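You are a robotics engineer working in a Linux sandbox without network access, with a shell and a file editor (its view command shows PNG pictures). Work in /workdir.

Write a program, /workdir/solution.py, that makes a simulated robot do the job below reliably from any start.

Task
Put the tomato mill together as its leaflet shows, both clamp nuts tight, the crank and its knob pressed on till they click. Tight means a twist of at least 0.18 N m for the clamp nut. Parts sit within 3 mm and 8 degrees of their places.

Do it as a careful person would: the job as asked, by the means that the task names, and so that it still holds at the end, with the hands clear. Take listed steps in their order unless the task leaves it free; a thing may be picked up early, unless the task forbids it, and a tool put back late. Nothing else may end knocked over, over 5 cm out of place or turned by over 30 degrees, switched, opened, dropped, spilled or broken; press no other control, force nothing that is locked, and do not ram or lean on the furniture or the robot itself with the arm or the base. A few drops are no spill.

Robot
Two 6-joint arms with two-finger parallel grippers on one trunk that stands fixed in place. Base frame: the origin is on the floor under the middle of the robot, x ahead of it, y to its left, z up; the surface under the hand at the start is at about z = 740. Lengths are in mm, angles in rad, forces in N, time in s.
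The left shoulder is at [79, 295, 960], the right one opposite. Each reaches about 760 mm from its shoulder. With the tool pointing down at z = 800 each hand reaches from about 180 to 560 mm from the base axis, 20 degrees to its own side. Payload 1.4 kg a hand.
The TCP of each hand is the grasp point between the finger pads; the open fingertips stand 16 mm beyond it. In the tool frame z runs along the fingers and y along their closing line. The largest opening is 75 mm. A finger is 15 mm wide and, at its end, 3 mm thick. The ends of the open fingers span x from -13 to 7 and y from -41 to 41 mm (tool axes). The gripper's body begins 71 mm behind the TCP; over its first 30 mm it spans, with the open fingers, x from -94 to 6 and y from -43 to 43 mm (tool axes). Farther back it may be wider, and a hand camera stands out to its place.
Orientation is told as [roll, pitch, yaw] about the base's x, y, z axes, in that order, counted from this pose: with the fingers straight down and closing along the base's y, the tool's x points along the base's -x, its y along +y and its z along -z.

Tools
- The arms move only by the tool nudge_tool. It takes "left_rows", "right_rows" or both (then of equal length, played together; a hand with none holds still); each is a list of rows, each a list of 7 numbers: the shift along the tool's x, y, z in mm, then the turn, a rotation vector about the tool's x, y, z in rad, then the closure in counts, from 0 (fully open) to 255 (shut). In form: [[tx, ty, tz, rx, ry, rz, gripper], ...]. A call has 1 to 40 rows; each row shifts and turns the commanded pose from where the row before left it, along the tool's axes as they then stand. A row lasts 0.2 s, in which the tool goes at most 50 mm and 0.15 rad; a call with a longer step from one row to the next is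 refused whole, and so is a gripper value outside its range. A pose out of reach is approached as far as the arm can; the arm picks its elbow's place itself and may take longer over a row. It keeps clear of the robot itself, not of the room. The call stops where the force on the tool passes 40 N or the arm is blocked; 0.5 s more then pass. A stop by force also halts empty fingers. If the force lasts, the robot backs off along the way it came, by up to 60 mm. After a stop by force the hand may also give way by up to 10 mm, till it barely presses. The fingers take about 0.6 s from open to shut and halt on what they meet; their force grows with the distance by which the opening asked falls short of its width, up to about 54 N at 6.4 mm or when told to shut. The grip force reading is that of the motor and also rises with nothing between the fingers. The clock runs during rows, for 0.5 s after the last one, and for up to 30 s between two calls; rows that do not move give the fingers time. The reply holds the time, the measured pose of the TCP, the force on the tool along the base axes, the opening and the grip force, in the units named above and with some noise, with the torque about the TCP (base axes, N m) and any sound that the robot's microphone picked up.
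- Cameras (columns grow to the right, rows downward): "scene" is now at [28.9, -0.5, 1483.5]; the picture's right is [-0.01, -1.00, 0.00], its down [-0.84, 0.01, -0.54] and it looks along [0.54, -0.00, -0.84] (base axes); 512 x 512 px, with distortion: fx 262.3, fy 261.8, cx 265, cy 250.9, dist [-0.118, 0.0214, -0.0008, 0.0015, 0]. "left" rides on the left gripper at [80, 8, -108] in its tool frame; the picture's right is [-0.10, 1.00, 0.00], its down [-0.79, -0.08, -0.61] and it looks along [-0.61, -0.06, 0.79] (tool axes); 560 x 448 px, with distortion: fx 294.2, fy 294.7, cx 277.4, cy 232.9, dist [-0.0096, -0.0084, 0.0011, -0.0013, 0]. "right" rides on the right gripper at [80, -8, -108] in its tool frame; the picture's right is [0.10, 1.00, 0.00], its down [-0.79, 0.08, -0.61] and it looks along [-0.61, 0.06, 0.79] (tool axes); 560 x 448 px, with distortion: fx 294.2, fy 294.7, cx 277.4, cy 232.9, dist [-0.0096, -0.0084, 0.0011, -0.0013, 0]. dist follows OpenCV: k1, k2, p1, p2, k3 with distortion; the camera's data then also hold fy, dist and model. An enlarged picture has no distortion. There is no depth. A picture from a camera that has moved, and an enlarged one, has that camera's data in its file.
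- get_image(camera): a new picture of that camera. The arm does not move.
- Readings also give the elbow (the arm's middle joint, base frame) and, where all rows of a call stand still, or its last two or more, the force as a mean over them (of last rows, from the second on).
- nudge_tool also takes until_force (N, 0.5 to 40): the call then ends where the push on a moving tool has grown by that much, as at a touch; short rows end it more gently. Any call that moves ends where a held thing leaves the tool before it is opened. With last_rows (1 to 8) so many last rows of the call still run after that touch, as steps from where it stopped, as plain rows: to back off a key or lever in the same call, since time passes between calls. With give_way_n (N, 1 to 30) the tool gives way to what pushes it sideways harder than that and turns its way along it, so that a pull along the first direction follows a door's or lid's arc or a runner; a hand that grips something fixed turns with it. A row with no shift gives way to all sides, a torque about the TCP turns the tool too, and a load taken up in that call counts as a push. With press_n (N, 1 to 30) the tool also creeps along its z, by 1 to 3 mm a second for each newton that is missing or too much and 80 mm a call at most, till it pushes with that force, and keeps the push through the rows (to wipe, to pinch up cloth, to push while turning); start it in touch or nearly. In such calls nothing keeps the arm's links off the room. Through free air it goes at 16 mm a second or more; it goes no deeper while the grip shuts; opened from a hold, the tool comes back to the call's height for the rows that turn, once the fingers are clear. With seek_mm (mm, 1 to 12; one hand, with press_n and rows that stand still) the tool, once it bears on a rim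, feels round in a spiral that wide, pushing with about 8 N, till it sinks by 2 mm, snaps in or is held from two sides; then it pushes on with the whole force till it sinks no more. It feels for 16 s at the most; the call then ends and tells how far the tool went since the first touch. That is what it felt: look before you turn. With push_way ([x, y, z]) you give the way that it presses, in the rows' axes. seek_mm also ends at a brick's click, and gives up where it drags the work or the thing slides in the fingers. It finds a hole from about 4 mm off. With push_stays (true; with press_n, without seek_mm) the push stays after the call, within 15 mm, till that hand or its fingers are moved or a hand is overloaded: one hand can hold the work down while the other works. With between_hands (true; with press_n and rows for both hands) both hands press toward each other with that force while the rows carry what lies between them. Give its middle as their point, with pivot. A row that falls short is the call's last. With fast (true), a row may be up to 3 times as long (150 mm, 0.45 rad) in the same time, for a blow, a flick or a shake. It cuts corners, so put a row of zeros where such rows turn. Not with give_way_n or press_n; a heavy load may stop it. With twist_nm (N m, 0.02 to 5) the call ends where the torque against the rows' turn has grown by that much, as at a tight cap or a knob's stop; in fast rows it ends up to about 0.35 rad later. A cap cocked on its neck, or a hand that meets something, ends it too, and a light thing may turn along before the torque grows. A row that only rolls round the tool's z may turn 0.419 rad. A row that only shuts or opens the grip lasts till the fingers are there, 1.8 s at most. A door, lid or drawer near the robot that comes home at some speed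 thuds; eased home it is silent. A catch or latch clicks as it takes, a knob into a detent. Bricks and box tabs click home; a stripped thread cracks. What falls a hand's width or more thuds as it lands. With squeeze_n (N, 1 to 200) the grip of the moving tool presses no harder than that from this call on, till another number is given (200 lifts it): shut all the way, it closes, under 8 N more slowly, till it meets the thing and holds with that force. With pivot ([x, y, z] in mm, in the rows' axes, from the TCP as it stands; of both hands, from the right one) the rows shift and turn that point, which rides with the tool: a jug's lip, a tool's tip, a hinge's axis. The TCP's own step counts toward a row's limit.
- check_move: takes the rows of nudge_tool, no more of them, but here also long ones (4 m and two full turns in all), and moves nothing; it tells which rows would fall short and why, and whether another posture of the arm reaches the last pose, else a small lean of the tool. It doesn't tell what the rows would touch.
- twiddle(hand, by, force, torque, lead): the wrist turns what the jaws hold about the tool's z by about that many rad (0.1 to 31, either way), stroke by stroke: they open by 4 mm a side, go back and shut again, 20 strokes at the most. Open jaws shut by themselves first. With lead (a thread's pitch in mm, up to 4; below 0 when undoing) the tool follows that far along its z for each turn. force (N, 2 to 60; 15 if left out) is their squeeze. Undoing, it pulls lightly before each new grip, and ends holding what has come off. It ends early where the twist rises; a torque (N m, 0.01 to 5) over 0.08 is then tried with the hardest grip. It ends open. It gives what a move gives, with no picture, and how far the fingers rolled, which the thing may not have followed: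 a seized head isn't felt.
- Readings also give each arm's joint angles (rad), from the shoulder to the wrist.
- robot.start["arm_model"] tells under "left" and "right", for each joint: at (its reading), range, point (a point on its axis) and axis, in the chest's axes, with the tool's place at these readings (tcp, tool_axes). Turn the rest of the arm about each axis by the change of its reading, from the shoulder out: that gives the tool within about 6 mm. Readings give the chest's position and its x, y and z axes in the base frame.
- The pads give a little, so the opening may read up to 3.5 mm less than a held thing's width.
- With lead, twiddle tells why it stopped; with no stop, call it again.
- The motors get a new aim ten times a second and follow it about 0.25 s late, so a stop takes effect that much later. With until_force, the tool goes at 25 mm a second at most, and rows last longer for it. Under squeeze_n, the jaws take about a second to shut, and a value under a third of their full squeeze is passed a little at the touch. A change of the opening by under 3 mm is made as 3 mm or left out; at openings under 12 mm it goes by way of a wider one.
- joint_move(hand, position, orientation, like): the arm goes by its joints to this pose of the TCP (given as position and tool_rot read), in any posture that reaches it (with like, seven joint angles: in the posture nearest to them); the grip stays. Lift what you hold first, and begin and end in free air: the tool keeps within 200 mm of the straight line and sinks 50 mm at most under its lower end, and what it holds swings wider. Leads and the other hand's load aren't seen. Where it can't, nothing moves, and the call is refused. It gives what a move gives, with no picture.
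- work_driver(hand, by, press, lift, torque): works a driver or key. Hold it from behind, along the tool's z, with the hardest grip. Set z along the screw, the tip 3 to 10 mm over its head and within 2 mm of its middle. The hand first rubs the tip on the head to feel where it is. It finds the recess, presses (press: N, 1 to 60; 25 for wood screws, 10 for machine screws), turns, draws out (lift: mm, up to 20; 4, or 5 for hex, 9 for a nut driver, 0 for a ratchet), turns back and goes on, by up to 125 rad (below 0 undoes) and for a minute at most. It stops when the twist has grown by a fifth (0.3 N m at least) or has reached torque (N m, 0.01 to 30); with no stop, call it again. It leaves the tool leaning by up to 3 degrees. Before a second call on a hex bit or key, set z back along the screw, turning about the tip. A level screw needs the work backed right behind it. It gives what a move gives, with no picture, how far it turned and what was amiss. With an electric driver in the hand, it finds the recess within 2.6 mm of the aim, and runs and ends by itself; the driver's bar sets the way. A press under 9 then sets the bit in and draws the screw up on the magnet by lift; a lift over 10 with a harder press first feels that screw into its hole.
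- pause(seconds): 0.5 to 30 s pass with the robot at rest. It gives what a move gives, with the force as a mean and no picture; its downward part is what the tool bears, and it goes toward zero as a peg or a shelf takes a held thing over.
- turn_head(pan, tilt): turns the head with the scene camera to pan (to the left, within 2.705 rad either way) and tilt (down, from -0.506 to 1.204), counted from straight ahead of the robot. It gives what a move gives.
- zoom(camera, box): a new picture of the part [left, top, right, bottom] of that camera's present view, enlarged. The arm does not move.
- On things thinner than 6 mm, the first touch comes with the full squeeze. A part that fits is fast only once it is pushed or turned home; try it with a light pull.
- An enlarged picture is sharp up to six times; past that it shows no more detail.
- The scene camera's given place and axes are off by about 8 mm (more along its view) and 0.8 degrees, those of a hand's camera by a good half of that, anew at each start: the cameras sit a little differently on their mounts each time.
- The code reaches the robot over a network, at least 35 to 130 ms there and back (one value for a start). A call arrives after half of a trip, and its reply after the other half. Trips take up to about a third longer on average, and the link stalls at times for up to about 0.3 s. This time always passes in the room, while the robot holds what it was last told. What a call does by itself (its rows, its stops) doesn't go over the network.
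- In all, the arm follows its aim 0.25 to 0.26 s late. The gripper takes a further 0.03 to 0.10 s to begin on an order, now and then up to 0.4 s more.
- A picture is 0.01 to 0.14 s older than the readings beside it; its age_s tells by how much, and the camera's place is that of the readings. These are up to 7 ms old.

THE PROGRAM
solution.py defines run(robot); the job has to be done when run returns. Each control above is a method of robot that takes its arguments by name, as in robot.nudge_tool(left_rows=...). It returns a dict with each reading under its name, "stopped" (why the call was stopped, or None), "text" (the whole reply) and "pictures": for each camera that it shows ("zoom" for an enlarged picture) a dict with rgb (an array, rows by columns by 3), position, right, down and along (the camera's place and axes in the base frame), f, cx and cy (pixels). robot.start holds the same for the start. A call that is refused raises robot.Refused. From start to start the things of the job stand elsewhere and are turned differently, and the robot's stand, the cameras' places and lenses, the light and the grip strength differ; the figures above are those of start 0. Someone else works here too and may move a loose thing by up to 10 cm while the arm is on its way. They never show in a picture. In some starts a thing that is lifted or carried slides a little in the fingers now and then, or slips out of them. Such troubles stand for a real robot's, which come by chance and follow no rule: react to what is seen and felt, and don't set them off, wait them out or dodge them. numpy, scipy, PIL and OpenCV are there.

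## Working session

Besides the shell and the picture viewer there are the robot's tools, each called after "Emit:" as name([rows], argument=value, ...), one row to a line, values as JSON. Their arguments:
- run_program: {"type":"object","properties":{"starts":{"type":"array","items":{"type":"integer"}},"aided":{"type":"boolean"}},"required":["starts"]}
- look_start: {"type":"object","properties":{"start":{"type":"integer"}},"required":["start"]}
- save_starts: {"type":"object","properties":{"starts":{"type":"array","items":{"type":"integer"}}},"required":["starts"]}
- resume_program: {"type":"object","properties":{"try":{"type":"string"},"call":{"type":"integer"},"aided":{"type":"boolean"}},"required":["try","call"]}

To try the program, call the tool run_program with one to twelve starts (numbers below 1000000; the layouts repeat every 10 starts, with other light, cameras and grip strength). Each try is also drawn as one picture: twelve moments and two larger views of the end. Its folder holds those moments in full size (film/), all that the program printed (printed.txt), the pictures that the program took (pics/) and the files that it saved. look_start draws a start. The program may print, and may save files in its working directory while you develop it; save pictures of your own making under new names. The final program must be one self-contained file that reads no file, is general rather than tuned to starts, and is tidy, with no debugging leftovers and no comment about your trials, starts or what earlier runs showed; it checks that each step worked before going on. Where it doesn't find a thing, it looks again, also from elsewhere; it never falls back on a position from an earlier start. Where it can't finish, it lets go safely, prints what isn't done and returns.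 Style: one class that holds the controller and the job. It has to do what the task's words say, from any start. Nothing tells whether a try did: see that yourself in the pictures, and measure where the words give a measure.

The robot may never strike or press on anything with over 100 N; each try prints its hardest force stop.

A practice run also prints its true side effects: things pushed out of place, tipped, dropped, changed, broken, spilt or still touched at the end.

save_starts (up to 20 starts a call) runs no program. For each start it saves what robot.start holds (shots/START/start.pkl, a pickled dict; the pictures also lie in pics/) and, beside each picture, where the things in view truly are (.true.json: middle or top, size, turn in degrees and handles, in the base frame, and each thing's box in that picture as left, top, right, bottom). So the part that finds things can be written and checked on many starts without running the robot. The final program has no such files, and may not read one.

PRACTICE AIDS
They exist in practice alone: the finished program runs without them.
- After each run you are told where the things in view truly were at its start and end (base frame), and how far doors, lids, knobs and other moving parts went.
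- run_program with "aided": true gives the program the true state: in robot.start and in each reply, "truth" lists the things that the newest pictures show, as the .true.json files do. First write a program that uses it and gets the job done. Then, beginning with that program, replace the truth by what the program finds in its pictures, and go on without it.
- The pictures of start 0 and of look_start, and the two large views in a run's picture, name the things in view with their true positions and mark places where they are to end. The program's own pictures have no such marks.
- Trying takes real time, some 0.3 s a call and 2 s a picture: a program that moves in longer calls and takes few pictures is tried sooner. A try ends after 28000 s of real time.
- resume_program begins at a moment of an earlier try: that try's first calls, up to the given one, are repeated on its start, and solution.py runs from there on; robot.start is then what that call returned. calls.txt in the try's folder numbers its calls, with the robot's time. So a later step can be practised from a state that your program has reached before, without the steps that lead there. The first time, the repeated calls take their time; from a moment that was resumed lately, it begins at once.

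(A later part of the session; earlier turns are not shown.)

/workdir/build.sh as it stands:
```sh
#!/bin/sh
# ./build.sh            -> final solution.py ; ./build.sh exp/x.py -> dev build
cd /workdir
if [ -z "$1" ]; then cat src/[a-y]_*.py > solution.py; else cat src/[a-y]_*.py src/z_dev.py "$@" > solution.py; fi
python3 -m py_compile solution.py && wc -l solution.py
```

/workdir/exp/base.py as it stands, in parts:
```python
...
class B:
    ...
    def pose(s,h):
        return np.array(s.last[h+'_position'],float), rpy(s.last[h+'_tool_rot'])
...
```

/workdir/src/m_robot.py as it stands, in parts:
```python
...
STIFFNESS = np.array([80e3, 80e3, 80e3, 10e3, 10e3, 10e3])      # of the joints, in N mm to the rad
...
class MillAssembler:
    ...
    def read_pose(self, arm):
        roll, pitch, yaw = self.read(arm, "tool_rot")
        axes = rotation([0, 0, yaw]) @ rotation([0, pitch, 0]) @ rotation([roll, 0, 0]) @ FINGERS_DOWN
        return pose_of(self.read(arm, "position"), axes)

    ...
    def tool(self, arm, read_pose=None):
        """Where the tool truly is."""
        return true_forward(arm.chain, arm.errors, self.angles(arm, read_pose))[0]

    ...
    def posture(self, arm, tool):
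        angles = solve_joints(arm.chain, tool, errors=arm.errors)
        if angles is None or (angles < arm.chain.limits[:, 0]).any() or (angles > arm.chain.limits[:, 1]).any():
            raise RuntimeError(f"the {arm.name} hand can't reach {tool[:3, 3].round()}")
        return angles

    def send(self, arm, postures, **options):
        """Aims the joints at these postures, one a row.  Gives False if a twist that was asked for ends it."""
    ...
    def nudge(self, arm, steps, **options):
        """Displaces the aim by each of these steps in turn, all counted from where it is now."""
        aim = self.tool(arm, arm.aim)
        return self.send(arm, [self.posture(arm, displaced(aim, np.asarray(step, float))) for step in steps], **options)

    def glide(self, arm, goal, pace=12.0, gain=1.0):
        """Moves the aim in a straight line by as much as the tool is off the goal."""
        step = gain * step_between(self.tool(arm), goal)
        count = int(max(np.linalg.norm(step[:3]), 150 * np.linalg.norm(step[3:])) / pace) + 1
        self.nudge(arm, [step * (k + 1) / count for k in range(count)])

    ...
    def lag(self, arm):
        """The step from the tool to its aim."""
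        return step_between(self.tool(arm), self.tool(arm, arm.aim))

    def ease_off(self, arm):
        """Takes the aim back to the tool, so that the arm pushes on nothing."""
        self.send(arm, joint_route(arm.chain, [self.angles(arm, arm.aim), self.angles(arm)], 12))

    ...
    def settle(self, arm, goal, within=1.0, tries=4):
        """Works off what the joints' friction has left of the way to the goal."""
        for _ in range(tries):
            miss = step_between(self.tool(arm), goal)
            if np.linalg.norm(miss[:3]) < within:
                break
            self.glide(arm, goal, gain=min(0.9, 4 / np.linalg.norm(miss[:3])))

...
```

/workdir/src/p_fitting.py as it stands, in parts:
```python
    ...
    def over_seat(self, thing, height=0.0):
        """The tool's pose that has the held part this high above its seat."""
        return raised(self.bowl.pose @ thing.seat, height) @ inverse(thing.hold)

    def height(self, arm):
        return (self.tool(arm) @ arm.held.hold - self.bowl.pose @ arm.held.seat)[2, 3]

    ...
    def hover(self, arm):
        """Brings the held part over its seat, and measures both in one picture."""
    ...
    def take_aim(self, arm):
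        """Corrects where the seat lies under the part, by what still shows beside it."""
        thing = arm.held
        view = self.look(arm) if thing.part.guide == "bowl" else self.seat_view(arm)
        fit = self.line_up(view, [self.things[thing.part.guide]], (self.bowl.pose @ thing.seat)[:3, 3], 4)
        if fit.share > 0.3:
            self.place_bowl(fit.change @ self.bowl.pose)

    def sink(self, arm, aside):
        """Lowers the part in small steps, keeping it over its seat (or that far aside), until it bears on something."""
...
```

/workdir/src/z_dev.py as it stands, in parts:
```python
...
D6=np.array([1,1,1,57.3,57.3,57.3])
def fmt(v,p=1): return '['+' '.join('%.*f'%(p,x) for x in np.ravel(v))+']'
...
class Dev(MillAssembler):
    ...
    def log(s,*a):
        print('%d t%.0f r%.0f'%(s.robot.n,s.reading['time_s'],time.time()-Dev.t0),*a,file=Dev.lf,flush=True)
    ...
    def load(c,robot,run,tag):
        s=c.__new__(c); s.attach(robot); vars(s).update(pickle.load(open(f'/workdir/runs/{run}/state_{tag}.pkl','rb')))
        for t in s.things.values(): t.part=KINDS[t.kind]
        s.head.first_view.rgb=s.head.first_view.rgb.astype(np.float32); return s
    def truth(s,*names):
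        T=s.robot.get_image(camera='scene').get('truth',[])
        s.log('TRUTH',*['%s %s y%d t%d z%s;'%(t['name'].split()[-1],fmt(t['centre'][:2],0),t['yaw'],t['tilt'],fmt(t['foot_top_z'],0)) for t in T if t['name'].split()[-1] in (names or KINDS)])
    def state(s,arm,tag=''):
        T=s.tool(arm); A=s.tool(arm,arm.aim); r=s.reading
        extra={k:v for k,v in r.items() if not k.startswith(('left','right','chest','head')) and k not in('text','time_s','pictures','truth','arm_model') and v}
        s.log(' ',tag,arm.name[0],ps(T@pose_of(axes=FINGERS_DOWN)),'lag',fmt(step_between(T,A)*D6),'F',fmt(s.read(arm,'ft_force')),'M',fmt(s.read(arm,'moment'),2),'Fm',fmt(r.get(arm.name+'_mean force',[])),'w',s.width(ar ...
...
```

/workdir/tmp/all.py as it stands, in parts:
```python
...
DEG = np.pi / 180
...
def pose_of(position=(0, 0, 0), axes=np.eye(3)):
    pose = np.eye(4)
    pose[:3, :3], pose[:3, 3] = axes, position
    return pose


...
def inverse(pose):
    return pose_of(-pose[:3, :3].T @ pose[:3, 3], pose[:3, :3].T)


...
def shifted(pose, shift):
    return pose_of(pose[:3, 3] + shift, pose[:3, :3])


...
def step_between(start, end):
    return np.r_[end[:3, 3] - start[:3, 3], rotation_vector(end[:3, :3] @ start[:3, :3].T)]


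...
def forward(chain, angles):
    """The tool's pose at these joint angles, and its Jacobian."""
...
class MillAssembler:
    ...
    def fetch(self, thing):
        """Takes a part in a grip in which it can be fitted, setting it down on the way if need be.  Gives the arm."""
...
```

```bash
cd /workdir && W=150 tools/l 023_start30 185 232; python3 tools/fits.py 023_start30 195-232 s=380 c=4
```

```text
185 t294 TRUTH bowl [445 9] y-178 t0 z[740 870]; paddle [395 8] y-178 t0 z[786 883];
185 t294 STATE paddle call 185
185 t294 PICK bar right [522.4 -253.3 752.0] y4.6 l0.0 tool [521.2 -253.4 764.1] y4.6 l15.0 goal [401.3 10.1 853.1] y92.9 l0.0 cost 10.3
186 t296 grip r [401.6 5.5 917.5] y94.0 l44.3 lag [-1.5 -0.2 5.3] F [-0.6 -0.9 -0.7] Fm [-0.1 -0.3 -0.8] w 49.9 
187 t300 mv18 r [523.9 -249.8 817.1] y5.1 l15.8 lag [-2.8 -3.7 -3.0] F [0.4 0.0 0.3] Fm [] w 49.9 
188 t300 learn (43, 0.15, '[-0.44 0.47 -0.22 0.02 0.07 0.02]')
188 t300 fit bar [523.1 -253.1 752.0] y4.5 l0.0 share 0.81 n154
189 t302 mv4 r [520.1 -253.2 777.2] y4.4 l14.3 lag [-0.3 -2.0 0.8] F [-3.1 -0.5 0.8] Fm [] w 49.9 
190 t303 mv2 r [523.9 -253.2 767.8] y4.3 l15.3 lag [-2.4 -2.1 -1.4] F [0.0 0.0 -0.1] Fm [] w 49.9 
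191 t304 mv1 r [521.0 -253.3 763.7] y4.3 l15.1 lag [-1.4 -2.0 -0.5] F [-0.4 0.2 0.8] Fm [] w 49.9 
192 t305 grip r [520.5 -254.0 762.2] y4.3 l14.9 lag [-0.9 -1.3 0.9] F [1.7 0.0 2.4] Fm [0.1 0.2 0.9] w 27.7 
193 t307 mv4 r [515.4 -255.1 778.0] y4.3 l13.9 lag [4.2 -0.2 10.2] F [-2.9 -0.3 -1.6] Fm [] w 27.7 
194 t311 mv17 r [402.3 5.2 926.1] y92.1 l14.6 lag [-0.9 2.3 5.7] F [-1.5 -1.1 -1.6] Fm [] w 27.7 
195 t311 fit track_mill [400.9 10.4 740.7] y2.3 l0.0 share 0.54 n238
196 t311 fit bar [0.9 0.0 9.7] y179.7 l165.3 share 0.62 n163
196 t311 hold change [0.78 0.04 -0.88 0.34 -0.22 -0.20]
197 t312 mv2 r [402.5 8.8 908.7] y95.0 l15.1 lag [-2.3 2.1 -2.3] F [1.8 0.8 -0.9] Fm [] w 27.7 
198 t313 mv2 r [401.4 9.6 899.0] y95.1 l15.0 lag [-2.6 1.3 -4.0] F [-0.2 -0.3 -0.5] Fm [] w 27.7 
199 t313 fit take_aim [400.3 9.9 853.2] y0.0 l0.0 share 0.58 n157
199 t313 AIM change [-0.58 -0.44] height 36.3
200 t314 mv1 r [400.8 8.8 895.9] y94.9 l14.6 lag [-2.6 1.4 -1.5] F [-3.9 -3.0 -2.2] Fm [] w 27.7 
201 t315 mv1 r [400.1 10.0 894.8] y95.1 l14.6 lag [-2.0 -0.1 -2.4] F [1.0 0.2 -1.0] Fm [] w 27.7 
202 t316 mv1 r [400.4 9.7 894.8] y95.1 l14.6 lag [-2.0 -0.7 -3.0] F [-0.1 0.6 -0.2] Fm [] w 27.7 
203 t317 mv1 r [399.3 8.1 891.3] y95.0 l14.4 lag [-0.8 0.1 -0.0] F [1.1 1.0 -0.8] Fm [] w 27.7 
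204 t318 mv1 r [399.4 7.9 891.2] y94.7 l14.6 lag [-0.2 0.5 -0.6] F [0.1 0.4 -0.5] Fm [] w 27.7 
205 t318 mv1 r [399.9 7.7 891.2] y94.6 l14.6 lag [0.1 1.0 -1.2] F [-0.5 0.1 -0.6] Fm [] w 27.7 
206 t319 mv1 r [400.7 9.0 890.9] y94.7 l14.8 lag [-0.3 0.1 -1.5] F [0.6 1.4 -1.3] Fm [] w 27.7 
207 t320 mv1 r [400.6 9.1 887.9] y94.8 l14.7 lag [-0.3 -0.3 -0.5] F [-2.1 -2.2 -1.3] Fm [] w 27.7 
208 t321 mv1 r [400.8 9.2 885.4] y94.8 l14.8 lag [-0.6 -0.9 -3.0] F [1.3 -0.5 0.9] Fm [] w 27.7 
209 t322 mv1 r [400.8 8.3 880.4] y94.7 l14.7 lag [-0.7 -0.5 -3.0] F [-0.2 -0.3 -0.4] Fm [] w 27.7 
210 t322 mv1 r [401.8 8.6 880.1] y94.8 l14.9 lag [-1.9 -0.7 -4.7] F [3.5 3.8 2.6] Fm [] w 27.7 
211 t323 mv1 r [401.0 9.4 879.9] y94.9 l14.9 lag [-1.9 -1.7 -5.1] F [0.3 1.0 1.9] Fm [] w 27.7 
212 t324 mv1 r [401.1 9.1 879.9] y94.9 l15.1 lag [-2.2 -2.0 -5.7] F [2.2 1.7 2.0] Fm [] w 27.7 
213 t325 mv1 r [400.9 9.3 879.7] y95.0 l15.1 lag [-2.4 -2.7 -6.1] F [0.1 1.4 0.5] Fm [] w 27.7 
214 t326 mv1 r [401.0 9.2 879.6] y95.0 l15.1 lag [-2.6 -2.7 -8.9] F [1.4 1.3 3.9] Fm [] w 27.7 
214 t326 SUNK bar height 16.9 miss [-0.5 -0.9 -16.9 -0.5 0.4 -0.1]
215 t328 mv10 r [400.5 9.6 880.0] y95.3 l15.2 lag [-2.2 -3.2 -9.2] F [1.6 1.1 1.9] Fm [] w 27.7 
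215 t328 WIGGLE 2 height 17.2
216 t329 mv1 r [400.2 9.7 880.3] y95.3 l15.1 lag [0.4 -0.1 -0.3] F [-1.8 -1.9 -1.6] Fm [] w 27.7 
217 t330 mv2 r [401.3 9.9 886.8] y95.2 l15.0 lag [-0.8 -0.3 0.2] F [-1.8 -1.5 -1.5] Fm [] w 27.7 
218 t330 fit take_aim [401.2 8.8 853.2] y0.0 l0.0 share 0.55 n157
218 t330 AIM change [0.91 -1.16] height 24.0
219 t331 mv1 r [401.3 8.8 883.1] y95.1 l15.0 lag [-0.7 -0.9 -1.1] F [0.7 1.5 -0.3] Fm [] w 27.7 
220 t332 mv1 r [401.3 8.0 881.8] y95.1 l15.0 lag [-0.7 -1.1 -0.4] F [1.2 2.2 0.1] Fm [] w 27.7 
221 t333 mv1 r [400.6 7.8 881.1] y95.0 l14.9 lag [0.1 -1.4 -1.7] F [0.1 -0.3 -0.6] Fm [] w 27.7 
222 t334 mv1 r [401.5 7.3 880.5] y95.0 l14.9 lag [-0.4 -1.2 -1.7] F [-0.5 1.0 -0.1] Fm [] w 27.7 
223 t335 mv1 r [401.7 7.7 880.0] y94.9 l14.9 lag [-0.6 -1.7 -3.2] F [-1.6 -1.0 -0.1] Fm [] w 27.7 
224 t335 mv1 r [402.4 8.4 879.7] y95.1 l15.2 lag [-1.5 -2.7 -5.0] F [-0.1 -0.1 2.0] Fm [] w 27.7 
225 t336 mv1 r [402.4 8.4 879.8] y95.1 l15.4 lag [-1.7 -3.0 -9.0] F [0.9 1.6 3.9] Fm [] w 27.7 
225 t336 SUNK bar height 17.0 miss [-1.1 -1.3 -17.0 -0.8 0.7 -0.0]
226 t339 mv10 r [403.3 8.2 879.8] y94.6 l15.6 lag [-2.6 -2.7 -9.0] F [-0.1 1.5 3.4] Fm [] w 27.7 
226 t339 WIGGLE 3 height 17.0
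227 t340 mv1 r [403.4 8.1 880.1] y94.4 l15.5 lag [-0.0 0.1 -0.4] F [-2.2 -1.8 -1.4] Fm [] w 27.7 
228 t341 mv2 r [402.7 7.6 884.7] y94.4 l15.3 lag [0.6 0.6 2.1] F [-0.8 -0.8 -0.8] Fm [] w 27.7 
229 t341 fit take_aim [401.7 8.4 853.2] y0.0 l0.0 share 0.56 n160
229 t341 AIM change [0.50 -0.31] height 21.9
230 t342 mv1 r [403.0 7.2 884.7] y94.4 l15.3 lag [-0.1 -0.3 1.4] F [-0.2 0.5 -0.3] Fm [] w 27.7 
231 t342 mv1 r [401.9 5.7 882.3] y94.7 l15.2 lag [0.4 0.3 3.3] F [0.2 1.4 -1.0] Fm [] w 27.7 
232 t343 mv1 r [402.7 5.8 882.2] y95.2 l15.2 lag [-0.3 0.1 1.4] F [1.9 1.9 -0.5] Fm [] w 27.7 
```

View /workdir/tmp/a.png

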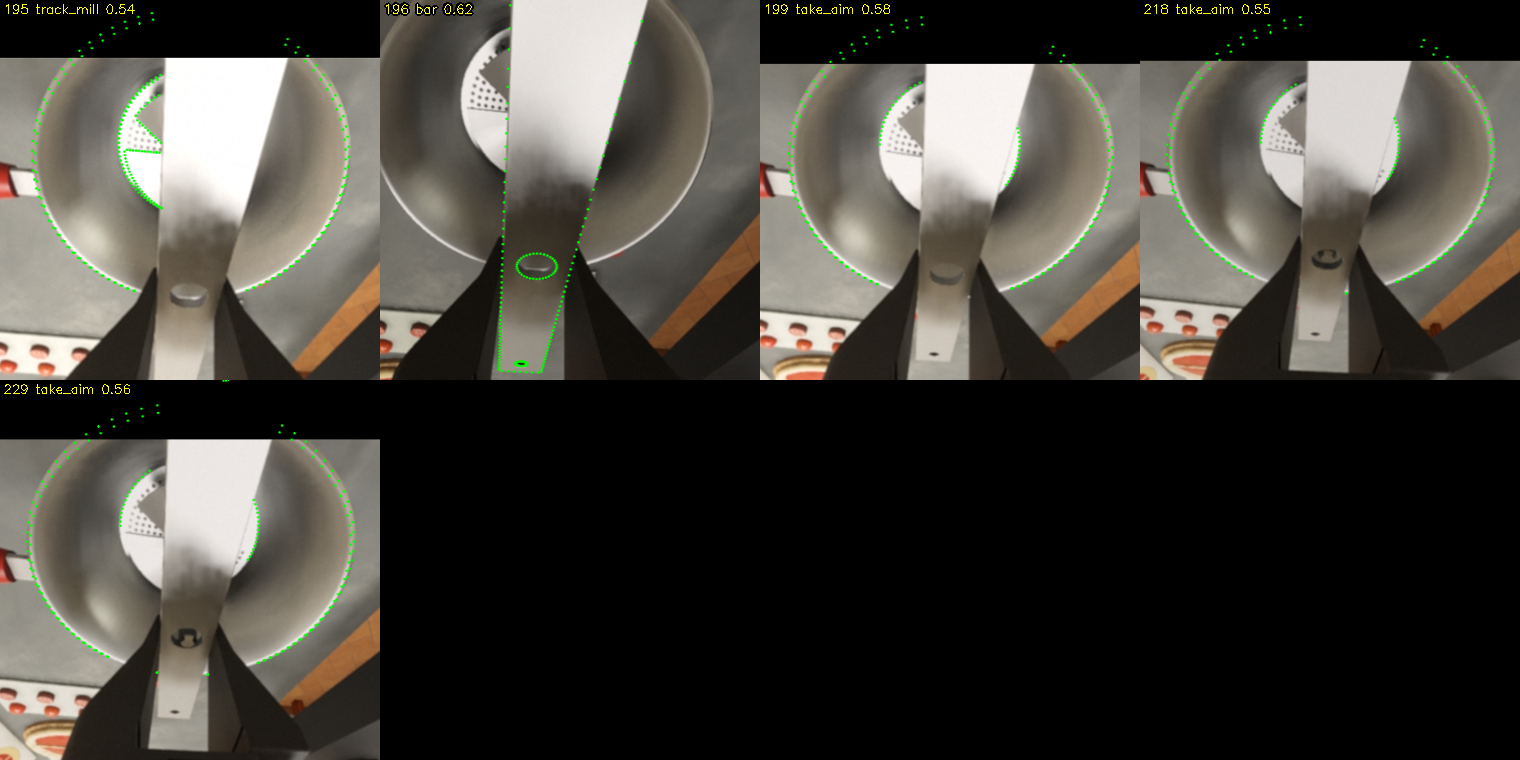

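```bash
cd /workdir && W=130 tools/l 023_start33 196 234 | grep -v " mv1 " ; W=600 tools/l 023_start33 292 292 | grep TRUTH; python3 tools/fits.py 023_start33 199-243 s=380 c=4
```

```text
196 t308 grip r [400.3 4.2 863.9] y91.9 l14.8 lag [0.1 0.5 0.8] F [0.4 0.4 0.6] Fm [1.3 1.7 0.4] w 42.6 
197 t309 mv3 r [399.0 4.7 885.0] y92.1 l14.6 lag [1.6 0.4 5.5] F [-3.1 -3.3 -1.4] Fm [] w 42.6 
198 t310 mv2 r [400.4 4.6 900.2] y91.9 l14.7 lag [0.1 0.5 5.3] F [-0.6 1.1 -0.7] Fm [] w 42.6 
199 t310 fit track_mill [400.2 5.0 741.0] y0.2 l0.0 share 0.45 n599
199 t310 fit bar [399.7 4.9 853.5] y-88.2 l0.0 share 0.75 n146
199 t310 IN BOWL bar [0.1 -0.6 112.5] y-0.6 l0.0 seat [0.0 0.0 112.5] y-0.0 l0.0 turned 0.0
200 t310 TRUTH bowl [450 11] y-177 t0 z[740 870]; bar [399 9] y93 t0 z[853 858];
200 t310 STATE bar call 200
200 t310 PICK bush right [279.9 159.8 740.0] y50.1 l0.0 tool [279.3 158.8 766.1] y60.1 l15.0 goal [400.2 5.0 850.5] y32.4 l0.0 cos
201 t312 grip r [400.9 5.3 902.5] y92.0 l14.6 lag [-0.4 -0.2 3.0] F [-0.5 -1.1 -1.0] Fm [-1.0 -1.2 -0.5] w 45.4 
202 t315 mv12 r [279.9 160.9 816.6] y60.2 l15.7 lag [-0.6 -2.1 -2.5] F [1.2 1.4 -0.7] Fm [] w 45.4 
203 t315 learn (36, 0.13, '[0.76 0.56 -0.06 -0.02 0.03 0.01]')
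203 t315 fit bush [279.2 157.8 740.0] y50.1 l0.0 share 0.69 n128
204 t317 mv4 r [278.7 156.0 781.8] y60.2 l15.3 lag [-0.7 -1.3 -3.4] F [0.3 0.1 1.2] Fm [] w 45.4 
205 t318 mv2 r [278.3 156.5 766.7] y60.3 l14.6 lag [-0.4 -1.1 -2.4] F [1.5 2.7 0.2] Fm [] w 45.4 
206 t319 grip r [278.3 155.9 765.5] y60.3 l14.5 lag [-0.4 -0.5 -1.3] F [0.8 -2.0 0.7] Fm [-0.1 -0.7 0.5] w 22.6 
207 t321 mv4 r [277.7 153.8 783.2] y60.3 l13.8 lag [0.2 1.6 6.1] F [1.1 0.1 -0.7] Fm [] w 22.6 
208 t324 mv13 r [399.2 5.8 944.1] y42.6 l14.7 lag [-0.5 -2.2 3.4] F [0.8 0.9 0.3] Fm [] w 22.6 
209 t324 fit track_mill [400.8 5.4 740.2] y-0.1 l0.0 share 0.52 n641
210 t324 fit bush [4.9 0.3 25.2] y-169.6 l165.4 share 0.66 n120
210 t324 hold change [0.54 0.35 -0.02 -0.05 0.09 0.00]
210 t324 fit hover [400.8 5.7 883.2] y-0.0 l0.0 share 0.85 n41
210 t324 fit hover [400.7 5.5 883.2] y0.0 l0.0 share 0.61 n111
211 t326 mv3 r [398.2 2.7 919.4] y42.5 l14.2 lag [1.1 -0.2 2.6] F [1.8 2.0 2.2] Fm [] w 22.6 
212 t327 mv2 r [400.3 4.2 914.9] y42.4 l14.7 lag [0.6 0.1 0.6] F [0.8 1.6 0.8] Fm [] w 22.6 
213 t327 fit take_aim [400.5 5.4 849.7] y0.0 l0.0 share 0.65 n81
213 t327 AIM change [-0.37 -0.35] height 39.5
225 t337 SUNK bush height 6.9 miss [-1.3 -0.5 -6.9 -0.6 0.5 0.2]
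226 t340 mv10 r [400.3 4.9 882.5] y41.9 l15.3 lag [-1.3 -1.5 -7.7] F [1.4 1.2 3.6] Fm [] w 22.6 
226 t340 WIGGLE 2 height 7.2
228 t342 mv2 r [400.7 4.1 888.1] y41.8 l15.1 lag [-0.4 0.8 1.4] F [0.8 1.6 0.3] Fm [] w 22.6 
229 t342 fit take_aim [399.3 5.9 849.7] y0.0 l0.0 share 0.70 n45
229 t342 AIM change [-0.43 0.81] height 12.7
232 t345 SUNK bush height 7.2 miss [-2.9 -0.1 -7.2 -0.7 0.6 0.4]
233 t347 mv10 r [400.4 4.7 882.8] y42.1 l15.9 lag [-1.4 0.0 -8.3] F [0.9 0.5 4.5] Fm [] w 22.6 
233 t347 WIGGLE 3 height 7.4
292 t407 TRUTH bowl [450 11] y-177 t0 z[740 870]; disc [400 9] y-98 t0 z[783 806]; paddle [401 10] y-176 t0 z[786 883]; bar [399 9] y93 t0 z[853 858]; bush [401 10] y136 t3 z[862 880]; nut [261 -157] y10 t0 z[740 755]; nut [503 220] y-34 t0 z[740 755]; crank [579 225] y-80 t0 z[740 767]; knob [410 213] y64 t0 z[740 780];
```

View /workdir/tmp/a.png

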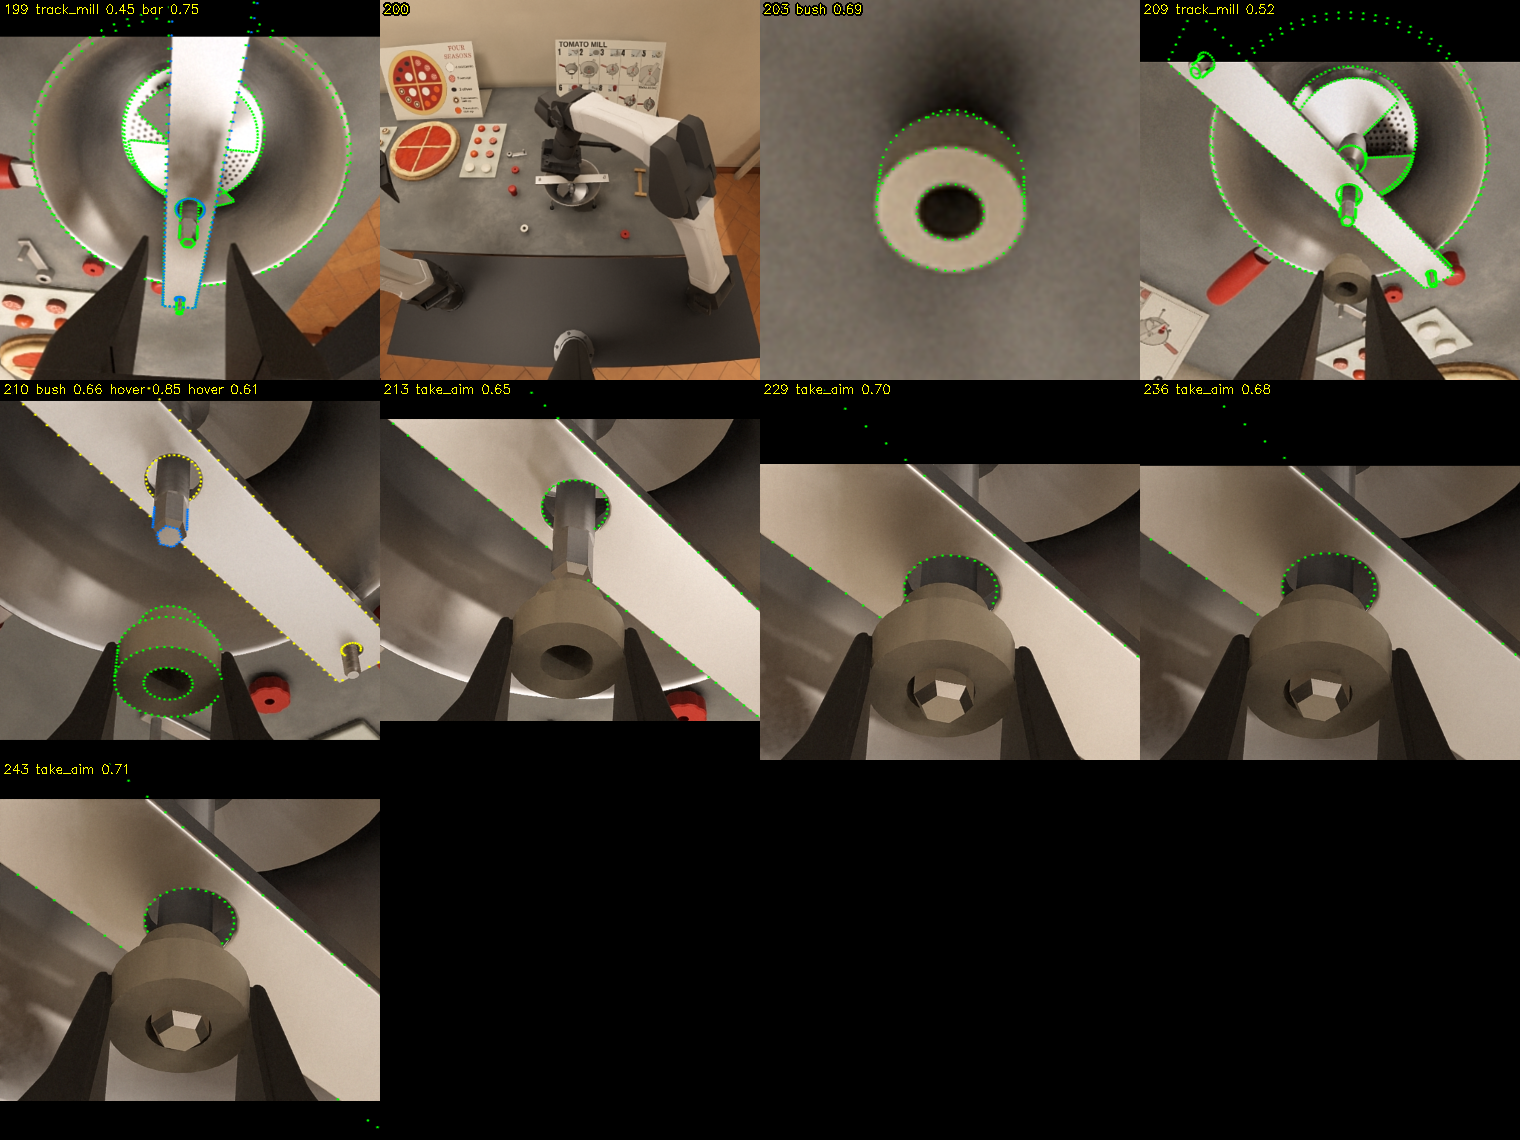

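```bash
cd /workdir && W=100 tools/l 023_start33 213 262 | sed 's/ Fm.*//; s/ t[0-9]* / /'
```

```text
213 fit take_aim [400.5 5.4 849.7] y0.0 l0.0 share 0.65 n81
213 AIM change [-0.37 -0.35] height 39.5
214 mv1 r [399.8 4.4 914.3] y42.5 l14.7 lag [0.5 -0.2 0.6] F [1.2 0.2 0.9]
215 mv1 r [399.8 4.3 912.5] y42.5 l14.7 lag [0.3 -0.3 0.4] F [2.2 1.5 0.5]
216 mv1 r [399.7 4.0 910.5] y42.4 l14.7 lag [0.2 -0.2 0.4] F [1.4 1.4 0.9]
217 mv1 r [398.9 4.4 908.4] y42.6 l14.7 lag [0.8 -0.6 0.4] F [3.7 2.9 1.8]
218 mv1 r [399.4 3.9 906.3] y42.6 l14.7 lag [0.6 -0.3 0.5] F [1.3 1.2 -0.4]
219 mv1 r [400.7 3.6 904.9] y42.2 l14.7 lag [-0.6 -0.0 -0.0] F [-3.5 -2.7 -0.6]
220 mv1 r [400.0 4.2 900.8] y42.2 l15.0 lag [-0.2 -0.5 -1.0] F [3.9 2.9 0.3]
221 mv1 r [399.9 3.9 896.1] y42.2 l15.0 lag [-0.2 -0.2 -1.3] F [1.5 1.6 0.6]
222 mv1 r [400.0 3.7 892.6] y42.2 l15.0 lag [-0.4 -0.1 -2.8] F [0.1 0.0 0.1]
223 mv1 r [400.4 3.9 887.2] y42.2 l15.3 lag [-0.9 -0.3 -2.4] F [0.0 1.1 1.7]
224 mv1 r [399.0 4.7 883.5] y42.3 l15.1 lag [0.0 -1.1 -3.7] F [-2.1 -1.8 0.3]
225 mv1 r [399.8 4.0 882.3] y42.2 l15.4 lag [-0.8 -0.6 -7.4] F [-3.4 -4.0 2.0]
225 SUNK bush height 6.9 miss [-1.3 -0.5 -6.9 -0.6 0.5 0.2]
226 mv10 r [400.3 4.9 882.5] y41.9 l15.3 lag [-1.3 -1.5 -7.7] F [1.4 1.2 3.6]
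226 WIGGLE 2 height 7.2
227 mv1 r [400.2 4.4 883.0] y41.8 l15.1 lag [0.1 0.5 -0.5] F [-2.4 -1.7 -0.7]
228 mv2 r [400.7 4.1 888.1] y41.8 l15.1 lag [-0.4 0.8 1.4] F [0.8 1.6 0.3]
229 fit take_aim [399.3 5.9 849.7] y0.0 l0.0 share 0.70 n45
229 AIM change [-0.43 0.81] height 12.7
230 mv1 r [400.2 4.9 885.6] y41.9 l15.1 lag [-0.4 0.0 -1.1] F [-0.4 1.4 -0.3]
231 mv1 r [400.1 4.6 882.8] y41.8 l15.2 lag [-0.7 0.2 -3.3] F [0.6 1.0 2.1]
232 mv1 r [400.9 4.4 882.5] y42.1 l15.5 lag [-1.9 0.4 -8.0] F [-1.5 0.1 4.8]
232 SUNK bush height 7.2 miss [-2.9 -0.1 -7.2 -0.7 0.6 0.4]
233 mv10 r [400.4 4.7 882.8] y42.1 l15.9 lag [-1.4 0.0 -8.3] F [0.9 0.5 4.5]
233 WIGGLE 3 height 7.4
234 mv1 r [400.9 4.1 883.2] y42.0 l15.9 lag [-0.5 0.7 -0.4] F [-0.5 0.3 0.0]
235 mv2 r [400.3 4.1 888.5] y42.1 l15.7 lag [0.1 0.6 1.3] F [-0.8 -0.8 -1.1]
236 fit take_aim [399.1 5.6 849.7] y-0.0 l0.0 share 0.68 n45
236 AIM change [-0.23 -0.20] height 13.1
237 mv1 r [400.1 4.5 885.6] y42.2 l15.8 lag [-0.4 0.1 -0.9] F [-0.6 0.5 0.0]
238 mv1 r [399.5 4.6 882.7] y42.1 l15.8 lag [-0.5 -0.3 -3.0] F [-0.2 0.1 3.5]
239 mv1 r [399.5 4.5 882.3] y42.2 l16.3 lag [-1.0 -0.5 -7.6] F [0.9 1.4 4.6]
239 SUNK bush height 7.1 miss [-2.0 -0.7 -7.1 -1.1 1.2 0.2]
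240 mv10 r [400.3 4.5 882.7] y42.2 l16.5 lag [-1.8 -0.5 -7.9] F [0.3 0.6 3.7]
240 WIGGLE 4 height 7.4
241 mv1 r [400.4 4.2 883.1] y42.2 l16.5 lag [-0.1 0.3 -0.4] F [-0.8 -0.7 0.4]
242 mv2 r [400.6 4.5 889.4] y42.2 l16.3 lag [-0.3 0.0 0.3] F [0.4 0.6 -0.1]
243 fit take_aim [399.3 6.0 849.7] y0.0 l0.0 share 0.71 n48
243 AIM change [0.22 0.35] height 14.1
244 mv1 r [400.2 4.8 886.6] y42.2 l16.3 lag [-0.3 -0.2 -1.9] F [-0.2 -0.1 0.8]
245 mv1 r [400.1 4.2 882.7] y42.2 l16.5 lag [-0.5 0.4 -3.0] F [1.6 1.4 3.0]
246 mv1 r [400.0 4.6 882.3] y42.2 l16.5 lag [-0.7 0.2 -7.6] F [0.5 1.6 4.8]
246 SUNK bush height 7.0 miss [-2.3 -0.5 -7.0 -1.3 1.3 0.2]
247 mv10 r [400.3 4.9 882.5] y42.0 l16.7 lag [-1.0 -0.1 -7.8] F [-0.1 0.6 4.9]
247 WIGGLE 4 height 7.2
248 mv1 r [400.3 4.8 883.0] y41.9 l16.7 lag [-0.1 0.1 -0.5] F [-0.6 -0.4 0.1]
249 mv2 r [399.6 4.0 886.9] y42.0 l16.5 lag [0.6 0.9 2.6] F [-0.7 0.0 -0.6]
250 fit take_aim [399.1 6.1 849.7] y0.0 l0.0 share 0.69 n43
250 AIM change [-0.24 0.12] height 11.6
251 mv1 r [400.4 4.7 885.4] y41.9 l16.7 lag [-0.5 0.1 -0.9] F [0.4 0.1 0.9]
252 mv1 r [400.1 4.7 882.9] y42.0 l16.7 lag [-0.6 -0.2 -3.4] F [1.3 2.5 5.3]
253 mv1 r [400.5 3.8 882.7] y41.7 l17.1 lag [-1.4 0.4 -8.2] F [2.9 3.2 4.1]
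253 SUNK bush height 7.4 miss [-3.2 0.2 -7.4 -1.9 1.7 0.6]
254 mv10 r [399.6 5.7 883.0] y41.9 l17.1 lag [-0.5 -1.4 -8.5] F [0.5 0.9 1.7]
254 WIGGLE 4 height 7.7
255 mv1 r [399.4 3.9 883.2] y41.8 l16.9 lag [0.1 1.7 -0.2] F [-1.2 -1.2 -0.5]
256 mv2 r [400.1 4.8 889.9] y41.8 l16.9 lag [-0.6 0.9 0.1] F [-1.1 -1.8 -0.2]
257 fit take_aim [398.3 6.7 849.7] y0.0 l0.0 share 0.66 n48
257 AIM change [-0.80 0.56] height 14.6
258 mv1 r [399.4 5.5 887.7] y42.1 l17.1 lag [-0.7 0.3 -2.7] F [-0.4 -0.1 -0.9]
259 mv1 r [399.1 5.1 883.5] y42.1 l17.1 lag [-1.1 0.6 -3.5] F [0.5 0.0 0.9]
260 mv1 r [399.1 5.6 882.5] y42.2 l17.3 lag [-1.7 0.2 -7.6] F [1.7 1.1 5.2]
260 SUNK bush height 7.3 miss [-2.6 -1.1 -7.3 -2.0 1.8 0.2]
261 mv10 r [398.9 6.2 882.2] y42.1 l17.1 lag [-1.5 -0.4 -7.2] F [0.4 -0.8 3.4]
261 WIGGLE 4 height 6.9
262 mv1 r [398.8 5.9 882.9] y42.1 l17.0 lag [0.1 0.3 -0.7] F [-2.9 -2.8 -1.2]
```

```bash
cd /workdir
cat > exp/r.py <<'EOF'
class X(Dev):
    def push(s,arm,tool,wrenches,single=False):
        q=s.posture(arm,tool); J=forward(arm.chain,q)[1]
        P=[q+np.array(w,float)@J/STIFFNESS for w in wrenches]
        if single:
            for p in P: s.send(arm,[p])
        else: s.send(arm,P)
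    def base(s,arm):
        t=arm.held; part=s.tool(arm)@t.hold
        return pose_of(part[:3,3],(s.bowl.pose@t.seat)[:3,:3])@inverse(t.hold)
    def stir(s,arm,f0,f1,N=3,dz=0,n=24,single=False):
        W=[(f*np.cos(k*45*DEG),f*np.sin(k*45*DEG),-N-dz*np.cos(k*2*np.pi/3),0,0,0) for k,f in enumerate(np.linspace(f0,f1,n))]+[(0,0,-N-1,0,0,0)]
        h=s.height(arm); s.push(arm,s.base(arm),W,single); s.log('STIR',f0,f1,N,dz,'h %.1f -> %.1f'%(h,s.height(arm)),s.miss(arm))
    def miss(s,arm):
        t=arm.held; return fmt(step_between(s.tool(arm)@t.hold,s.bowl.pose@t.seat)*D6)
    def land(s,arm,off,h):
        t=arm.held
        s.ease_off(arm); s.glide(arm,s.over_seat(t,h+9),6); s.take_aim(arm)
        g=shifted(s.over_seat(t,h+4),np.r_[off,0]); s.settle(arm,g,0.8,3)
        for _ in range(8):
            if -s.lag(arm)[2]>6 or s.height(arm)<h-3: break
            s.nudge(arm,[(0,0,-3,0,0,0)])
        s.log('LAND',off,'h %.1f'%s.height(arm),s.miss(arm)); return s.height(arm)>h-2
def run(robot):
    import traceback
    m=X.load(robot,'023_start33','bar')
    try:
        t=m.things['bush']; arm=m.fetch(t); m.hover(arm); m.glide(arm,m.over_seat(t,45))
        m.log('ERR',fmt(arm.errors[6:9],2),fmt(arm.errors[9:12]/DEG,2))
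        if m.land(arm,(3.5,0),33.5): m.stir(arm,0.5,3,3,0,24,True)
        for off,par in (((0,3.5),(0.5,2,3,0)),((-3.5,0),(0.5,2,3,2)),((0,-3.5),(1,3,3,0)),((3.5,0),(0.5,2,2,2))):
            if m.land(arm,off,33.5): m.stir(arm,*par)
        if m.land(arm,(0,3.5),33.5):
            m.reading=m.robot.nudge_tool(right_rows=[[0]*6+[255]]*5,press_n=5,seek_mm=6); arm.aim=m.read_pose(arm); m.state(arm,'seek'); m.log('SEEK h %.1f'%m.height(arm),m.miss(arm),m.reading['text'][:400].replace('\n',' '))
        m.land(arm,(0,0),33.5); m.sink(arm,np.zeros(6))
        for off,par in (((2.5,0),(0.5,3,3,0,24,True)),((0,2.5),(0.5,2,3,0)),((-2.5,0),(0.5,2,3,2)),((0,-2.5),(1,3,3,0)),((2.5,0),(0.5,2,2,2)),((0,2.5),(1,3,2,2))):
            if m.land(arm,off,7.5): m.stir(arm,*par)
        m.truth('bowl','bush','bar','paddle')
    except Exception: m.log(traceback.format_exc()); print('EXC')
EOF
./build.sh exp/r.py
```

```text
1697 solution.py
```

Emit:
resume_program(try="023_start33", call=200, aided=true)

```text
start 33: the program ran to its end; ended at 440 s after 109 calls; force stops 1, the hardest at 40 N; side effects: mill bush is still touched; picture: runs/024_start33/film.png
truly, at the start (base frame, mm): tomato mill bowl middle [582.0, 24.0, 805.0], turned -90.0 degrees; sieve disc middle [356.0, -114.0, 751.0], turned -100.0 degrees; mill paddle middle [651.0, -195.0, 789.0], turned 110.0 degrees; bridge bar middle [456.0, -231.0, 754.0], turned -6.0 degrees; bearing bush middle [392.0, 41.0, 748.0], turned 104.0 degrees; clamp nut middle [420.0, -17.0, 747.0], turned 80.0 degrees; clamp nut middle [503.0, 220.0, 747.0], turned -34.0 degrees; mill crank middle [579.0, 225.0, 753.0], turned -80.0 degrees; crank knob middle [410.0, 213.0, 760.0], turned 64.0 degrees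; wooden rest middle [456.0, -231.0, 746.0], turned -6.0 degrees; mozzarella slice middle [510.0, 392.0, 754.0], turned 90.0 degrees; mozzarella slice middle [507.0, 328.0, 754.0], turned -90.0 degrees; tomato half middle [576.0, 392.0, 756.0], turned 127.0 degrees
truly, at the end (base frame, mm): tomato mill bowl middle [450.0, 11.0, 805.0], turned -177.0 degrees; sieve disc middle [398.0, 8.0, 794.0], turned -103.0 degrees; mill paddle middle [398.0, 8.0, 834.0], turned 174.0 degrees; bridge bar middle [398.0, 7.0, 855.0], turned 93.0 degrees; bearing bush middle [398.0, 8.0, 867.0], turned 136.0 degrees; clamp nut middle [261.0, -157.0, 747.0], turned 10.0 degrees; clamp nut middle [503.0, 220.0, 747.0], turned -34.0 degrees; mill crank middle [579.0, 225.0, 753.0], turned -80.0 degrees; crank knob middle [410.0, 213.0, 760.0], turned 64.0 degrees; wooden rest middle [456.0, -231.0, 746.0], turned -6.0 degrees; mozzarella slice middle [507.0, 328.0, 754.0], turned -90.0 degrees; mozzarella slice middle [510.0, 392.0, 754.0], turned 90.0 degrees; sausage slice middle [573.0, 328.0, 754.0], turned -53.0 degrees; tomato half middle [576.0, 392.0, 756.0], turned 127.0 degrees; sausage slice middle [639.0, 328.0, 754.0], turned -16.0 degrees; prep board middle [607.0, 360.0, 744.0], turned -90.0 degrees
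EXC
```

```bash
cd /workdir && grep -E "ERR|LAND|STIR|SEEK|Error|stopped|SUNK" runs/024*/log.txt | cut -c1-420; 
```

```text
12 t327 r24 ERR [1.99 -0.60 -5.80] [0.15 -0.21 0.02]
21 t334 r36 LAND (3.5, 0) h 32.6 [-4.5 0.3 -32.6 0.1 -0.1 0.1]
46 t356 r85 STIR 0.5 3 3 0 h 32.6 -> 22.0 [-0.1 4.2 -22.0 1.6 -1.6 -0.0]
56 t365 r101 LAND (0, 3.5) h 32.5 [0.3 -5.1 -32.5 -0.4 0.5 0.0]
57 t370 r113 STIR 0.5 2 3 0 h 32.5 -> 23.5 [2.4 0.1 -23.5 1.6 -0.8 0.1]
66 t378 r128 LAND (-3.5, 0) h 29.5 [2.5 -0.2 -29.5 -0.4 0.5 -0.1]
75 t385 r142 LAND (0, -3.5) h 32.6 [0.2 4.3 -32.6 0.1 -0.3 0.1]
76 t391 r154 STIR 1 3 3 0 h 32.6 -> 23.0 [1.9 6.0 -23.0 1.0 -0.6 0.0]
85 t398 r167 LAND (3.5, 0) h 32.4 [-3.5 -1.4 -32.4 -0.2 0.2 -0.1]
86 t404 r179 STIR 0.5 2 2 2 h 32.4 -> 27.1 [0.5 1.6 -27.1 1.2 -1.0 -0.1]
95 t412 r192 LAND (0, 3.5) h 32.5 [-1.4 -6.0 -32.5 -0.7 0.5 0.3]
96 t428 r225 SEEK h 31.7 [-1.2 -6.6 -31.7 -5.2 5.5 0.3] time_s: 428.5 left_position: [244.8, 442.8, 997.8] left_tool_rot: [0.016, 0.074, 0.503] left_ft_force: [0.0, 0.1, -1.1] left_mean force: [0.03, -0.1, -0.05] left_moment: [-0.02, 0.0, -0.01] left_gripper_width: 50.5 left_grasp_force: 0.0 left_joint angles: [-0.618, 0.082, 0.0, 1.684, 1.445, 1.595, -0.115] left_elbow: [93.9, 324.1, 1223.0] right_position: [395.7, 
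102 t434 r240 LAND (0, 0) h 26.1 [3.3 4.7 -26.1 1.9 -1.8 -0.1]
109 t440 r254   mv1 r [397.4 3.4 880.8] y42.1 l15.5 lag [0.0 0.0 0.0 0.0 0.0 0.0] F [0.2 -0.5 0.2] M [0.04 -0.02 0.02] Fm [] w 22.6 {'stopped': 'stopped in row 1 (right hand): the force on the tool passed its limit at 40 N (the readings are from after the stop); the commanded pose is now the measured one', 'stops so far': '1, the hardest at 40 N', 'stopped in row 1 (right hand)': 'the force on the tool passed its lim
    super().sink(arm,aside); t=arm.held; s.log('  SUNK',t.name,'height %.1f'%s.height(arm),'miss',fmt(step_between(s.tool(arm)@t.hold,s.bowl.pose@t.seat)*D6))
    raise RuntimeError(f"the {arm.name} hand was {stop}")
RuntimeError: the right hand was stopped in row 1 (right hand): the force on the tool passed its limit at 40 N (the readings are from after the stop); the commanded pose is now the measured one
```

```bash
cd /workdir && W=100 tools/l 024_start33 20 46 | sed 's/ Fm.*//; s/ t[0-9]* / /'; W=330 tools/l 024_start33 95 109 | sed 's/ Fm \[[^]]*\]//; s/ t[0-9]* / /' | head -30
```

```text
20 mv1 r [403.2 4.7 905.5] y42.0 l14.6 lag [-0.3 -1.5 -5.4] F [0.2 0.2 2.1]
21 mv1 r [403.4 4.6 905.3] y42.0 l14.6 lag [-0.4 -1.4 -8.2] F [0.8 1.0 4.5]
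21 LAND (3.5, 0) h 32.6 [-4.5 0.3 -32.6 0.1 -0.1 0.1]
22 mv1 r [403.0 4.9 905.5] y42.2 l14.7 lag [-1.2 -4.3 -9.8] F [2.4 3.0 4.7]
23 mv1 r [402.9 5.2 905.3] y42.1 l14.5 lag [-1.3 -2.0 -9.4] F [-0.2 0.5 4.2]
24 mv1 r [401.5 6.7 905.2] y42.2 l14.6 lag [-2.3 -1.9 -9.4] F [0.5 0.9 1.7]
25 mv1 r [401.5 6.7 905.1] y42.3 l14.6 lag [-5.9 -3.0 -9.9] F [-0.6 -0.8 3.0]
26 mv1 r [400.8 6.4 904.8] y42.3 l14.5 lag [-7.7 -6.5 -10.4] F [-1.7 -2.5 1.4]
27 mv1 r [397.8 1.3 899.8] y42.3 l12.7 lag [-4.0 -5.7 -5.7] F [-1.1 -2.5 -1.1]
28 mv1 r [399.8 -0.9 898.7] y42.3 l12.6 lag [-1.8 -5.6 -4.4] F [0.9 1.2 0.6]
29 mv1 r [401.3 -1.5 898.6] y42.1 l12.8 lag [2.2 -3.0 -3.3] F [0.1 -0.1 0.7]
30 mv1 r [403.6 0.9 898.6] y42.1 l13.3 lag [3.5 0.2 -2.1] F [2.6 3.0 1.3]
31 mv1 r [402.0 5.0 897.0] y42.1 l13.7 lag [3.8 2.3 0.2] F [1.3 1.5 0.6]
32 mv1 r [399.8 7.3 897.2] y42.3 l13.6 lag [-0.1 2.7 -0.6] F [0.0 -1.0 0.1]
33 mv1 r [397.5 5.7 894.8] y42.2 l13.1 lag [-5.3 1.3 0.4] F [-1.7 -2.6 -0.1]
34 mv1 r [395.0 3.8 896.4] y42.2 l12.3 lag [-7.2 -4.4 -2.7] F [1.2 0.8 -0.4]
35 mv1 r [396.9 -0.3 896.7] y42.3 l11.9 lag [-7.3 -8.2 -3.5] F [5.0 4.6 1.5]
36 mv1 r [399.3 -2.7 895.7] y42.2 l11.9 lag [-2.0 -9.1 -1.9] F [0.8 1.2 -0.5]
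37 mv1 r [402.5 -2.8 895.8] y42.1 l12.5 lag [4.3 -5.2 -0.4] F [-1.6 -0.1 0.4]
38 mv1 r [404.7 -0.3 896.7] y41.9 l13.4 lag [7.7 1.7 0.8] F [2.2 2.9 1.3]
39 mv1 r [403.4 5.9 896.5] y41.9 l14.0 lag [6.5 5.4 2.1] F [-4.6 -3.8 -2.2]
40 mv1 r [399.0 11.2 896.9] y42.2 l14.1 lag [1.2 4.1 0.7] F [0.7 -1.3 0.0]
41 mv1 r [395.4 10.4 896.7] y42.2 l13.4 lag [-6.6 -0.1 -1.5] F [1.7 1.3 0.6]
42 mv1 r [392.9 5.0 895.9] y42.3 l12.1 lag [-10.4 -6.1 -2.7] F [1.4 0.7 -0.2]
43 mv1 r [393.5 -2.3 895.3] y42.4 l11.1 lag [-8.1 -10.2 -2.8] F [-1.2 -2.5 -0.9]
44 mv1 r [396.9 -3.5 894.9] y42.4 l11.5 lag [-0.3 -13.5 -1.6] F [-1.7 -0.5 -1.1]
45 mv1 r [403.7 -2.8 895.0] y42.1 l12.8 lag [6.4 -8.7 0.6] F [-3.9 -2.9 -1.7]
46 mv1 r [399.7 1.4 894.7] y42.2 l12.5 lag [-2.5 -2.4 -2.9] F [-1.8 -2.7 -1.1]
46 STIR 0.5 3 3 0 h 32.6 -> 22.0 [-0.1 4.2 -22.0 1.6 -1.6 -0.0]
95 mv1 r [399.5 10.4 905.2] y41.8 l15.5 lag [0.2 -0.6 -7.0] F [0.6 0.3 2.4] w 22.6 
95 LAND (0, 3.5) h 32.5 [-1.4 -6.0 -32.5 -0.7 0.5 0.3]
96 seek r [397.3 9.2 904.1] y41.8 l22.3 lag [0.0 0.0 0.0] F [1.3 0.6 7.4] w 22.6 {'the right tool went since the first touch': [-0.5, -1.2, 0.6]}
96 SEEK h 31.7 [-1.2 -6.6 -31.7 -5.2 5.5 0.3] time_s: 428.5 left_position: [244.8, 442.8, 997.8] left_tool_rot: [0.016, 0.074, 0.503] left_ft_force: [0.0, 0.1, -1.1] left_mean force: [0.03, -0.1, -0.05] left_moment: [-0.02, 0.0, -0.01] left_gripper_width: 50.5 left_grasp_force: 0.0 left_joint angles: [-0.618, 0.082, 0.0, 1.
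97 mv1 r [397.2 9.2 904.1] y41.8 l22.3 lag [0.1 -0.0 0.0] F [-0.9 0.3 7.5] w 22.6 
98 mv4 r [391.6 -0.3 895.9] y42.5 l11.5 lag [6.8 4.9 19.3] F [-1.4 -3.1 -0.2] w 22.6 
99 fit take_aim [396.9 4.1 850.0] y-0.0 l0.0 share 0.45 n43
99 AIM change [-2.29 -1.66] height 23.2
100 mv1 r [393.0 -1.6 896.7] y42.3 l11.5 lag [6.5 7.1 22.3] F [-1.0 -1.1 -1.7] w 22.6 
101 mv1 r [393.6 -1.9 897.5] y42.2 l11.8 lag [6.8 8.7 25.2] F [3.1 2.7 -0.3] w 22.6 
102 mv1 r [393.4 -1.0 898.9] y42.3 l12.2 lag [7.7 9.1 27.5] F [2.6 2.7 0.2] w 22.6 
102 LAND (0, 0) h 26.1 [3.3 4.7 -26.1 1.9 -1.8 -0.1]
103 mv1 r [393.2 -0.5 896.8] y42.3 l12.3 lag [8.5 9.6 24.5] F [3.2 2.2 1.0] w 22.6 
104 mv1 r [393.6 0.8 894.3] y42.3 l13.1 lag [8.8 9.1 22.0] F [3.7 3.8 0.7] w 22.6 
105 mv1 r [395.5 2.3 891.7] y42.2 l13.8 lag [7.5 8.2 19.6] F [1.5 1.8 1.5] w 22.6 
106 mv1 r [395.3 4.5 891.0] y42.2 l14.3 lag [7.8 6.1 15.3] F [3.0 2.4 5.5] w 22.6 
107 mv1 r [395.6 3.6 890.6] y42.1 l15.0 lag [7.7 6.7 10.7] F [2.5 3.6 5.5] w 22.6 
108 mv1 r [395.6 3.8 890.1] y42.1 l15.0 lag [7.8 6.4 6.2] F [1.6 2.3 8.2] w 22.6 
109 mv1 r [397.4 3.4 880.8] y42.1 l15.5 lag [0.0 0.0 0.0] F [0.2 -0.5 0.2] w 22.6 {'stopped': 'stopped in row 1 (right hand): the force on the tool passed its limit at 40 N (the readings are from after the stop); the commanded pose is now the measured one', 'stops so far': '1, the hardest at 40 N', 'stopped in row 1 (
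109 Traceback (most recent call last):
 File "solution.py", line 1693, in run
 m.land(arm,(0,0),33.5); m.sink(arm,np.zeros(6))
 ~~~~~~^^^^^^^^^^^^^^^^^
 File "solution.py", line 1639, in sink
 super().sink(arm,aside); t=arm.held; s.log(' SUNK',t.name,'height %.1f'%s.height(arm),'miss',fmt(step_between(s.tool(arm)@t.hold,s.bowl.pose@t.seat)*D6))
 ~~~~~~~~~~~~^^^^^^^^^^^
 File "solution.py", line 1372, in sink
 self.nudge(arm, [step])
 ~~~~~~~~~~^^^^^^^^^^^^^
 File "solution.py", line 947, in nudge
```

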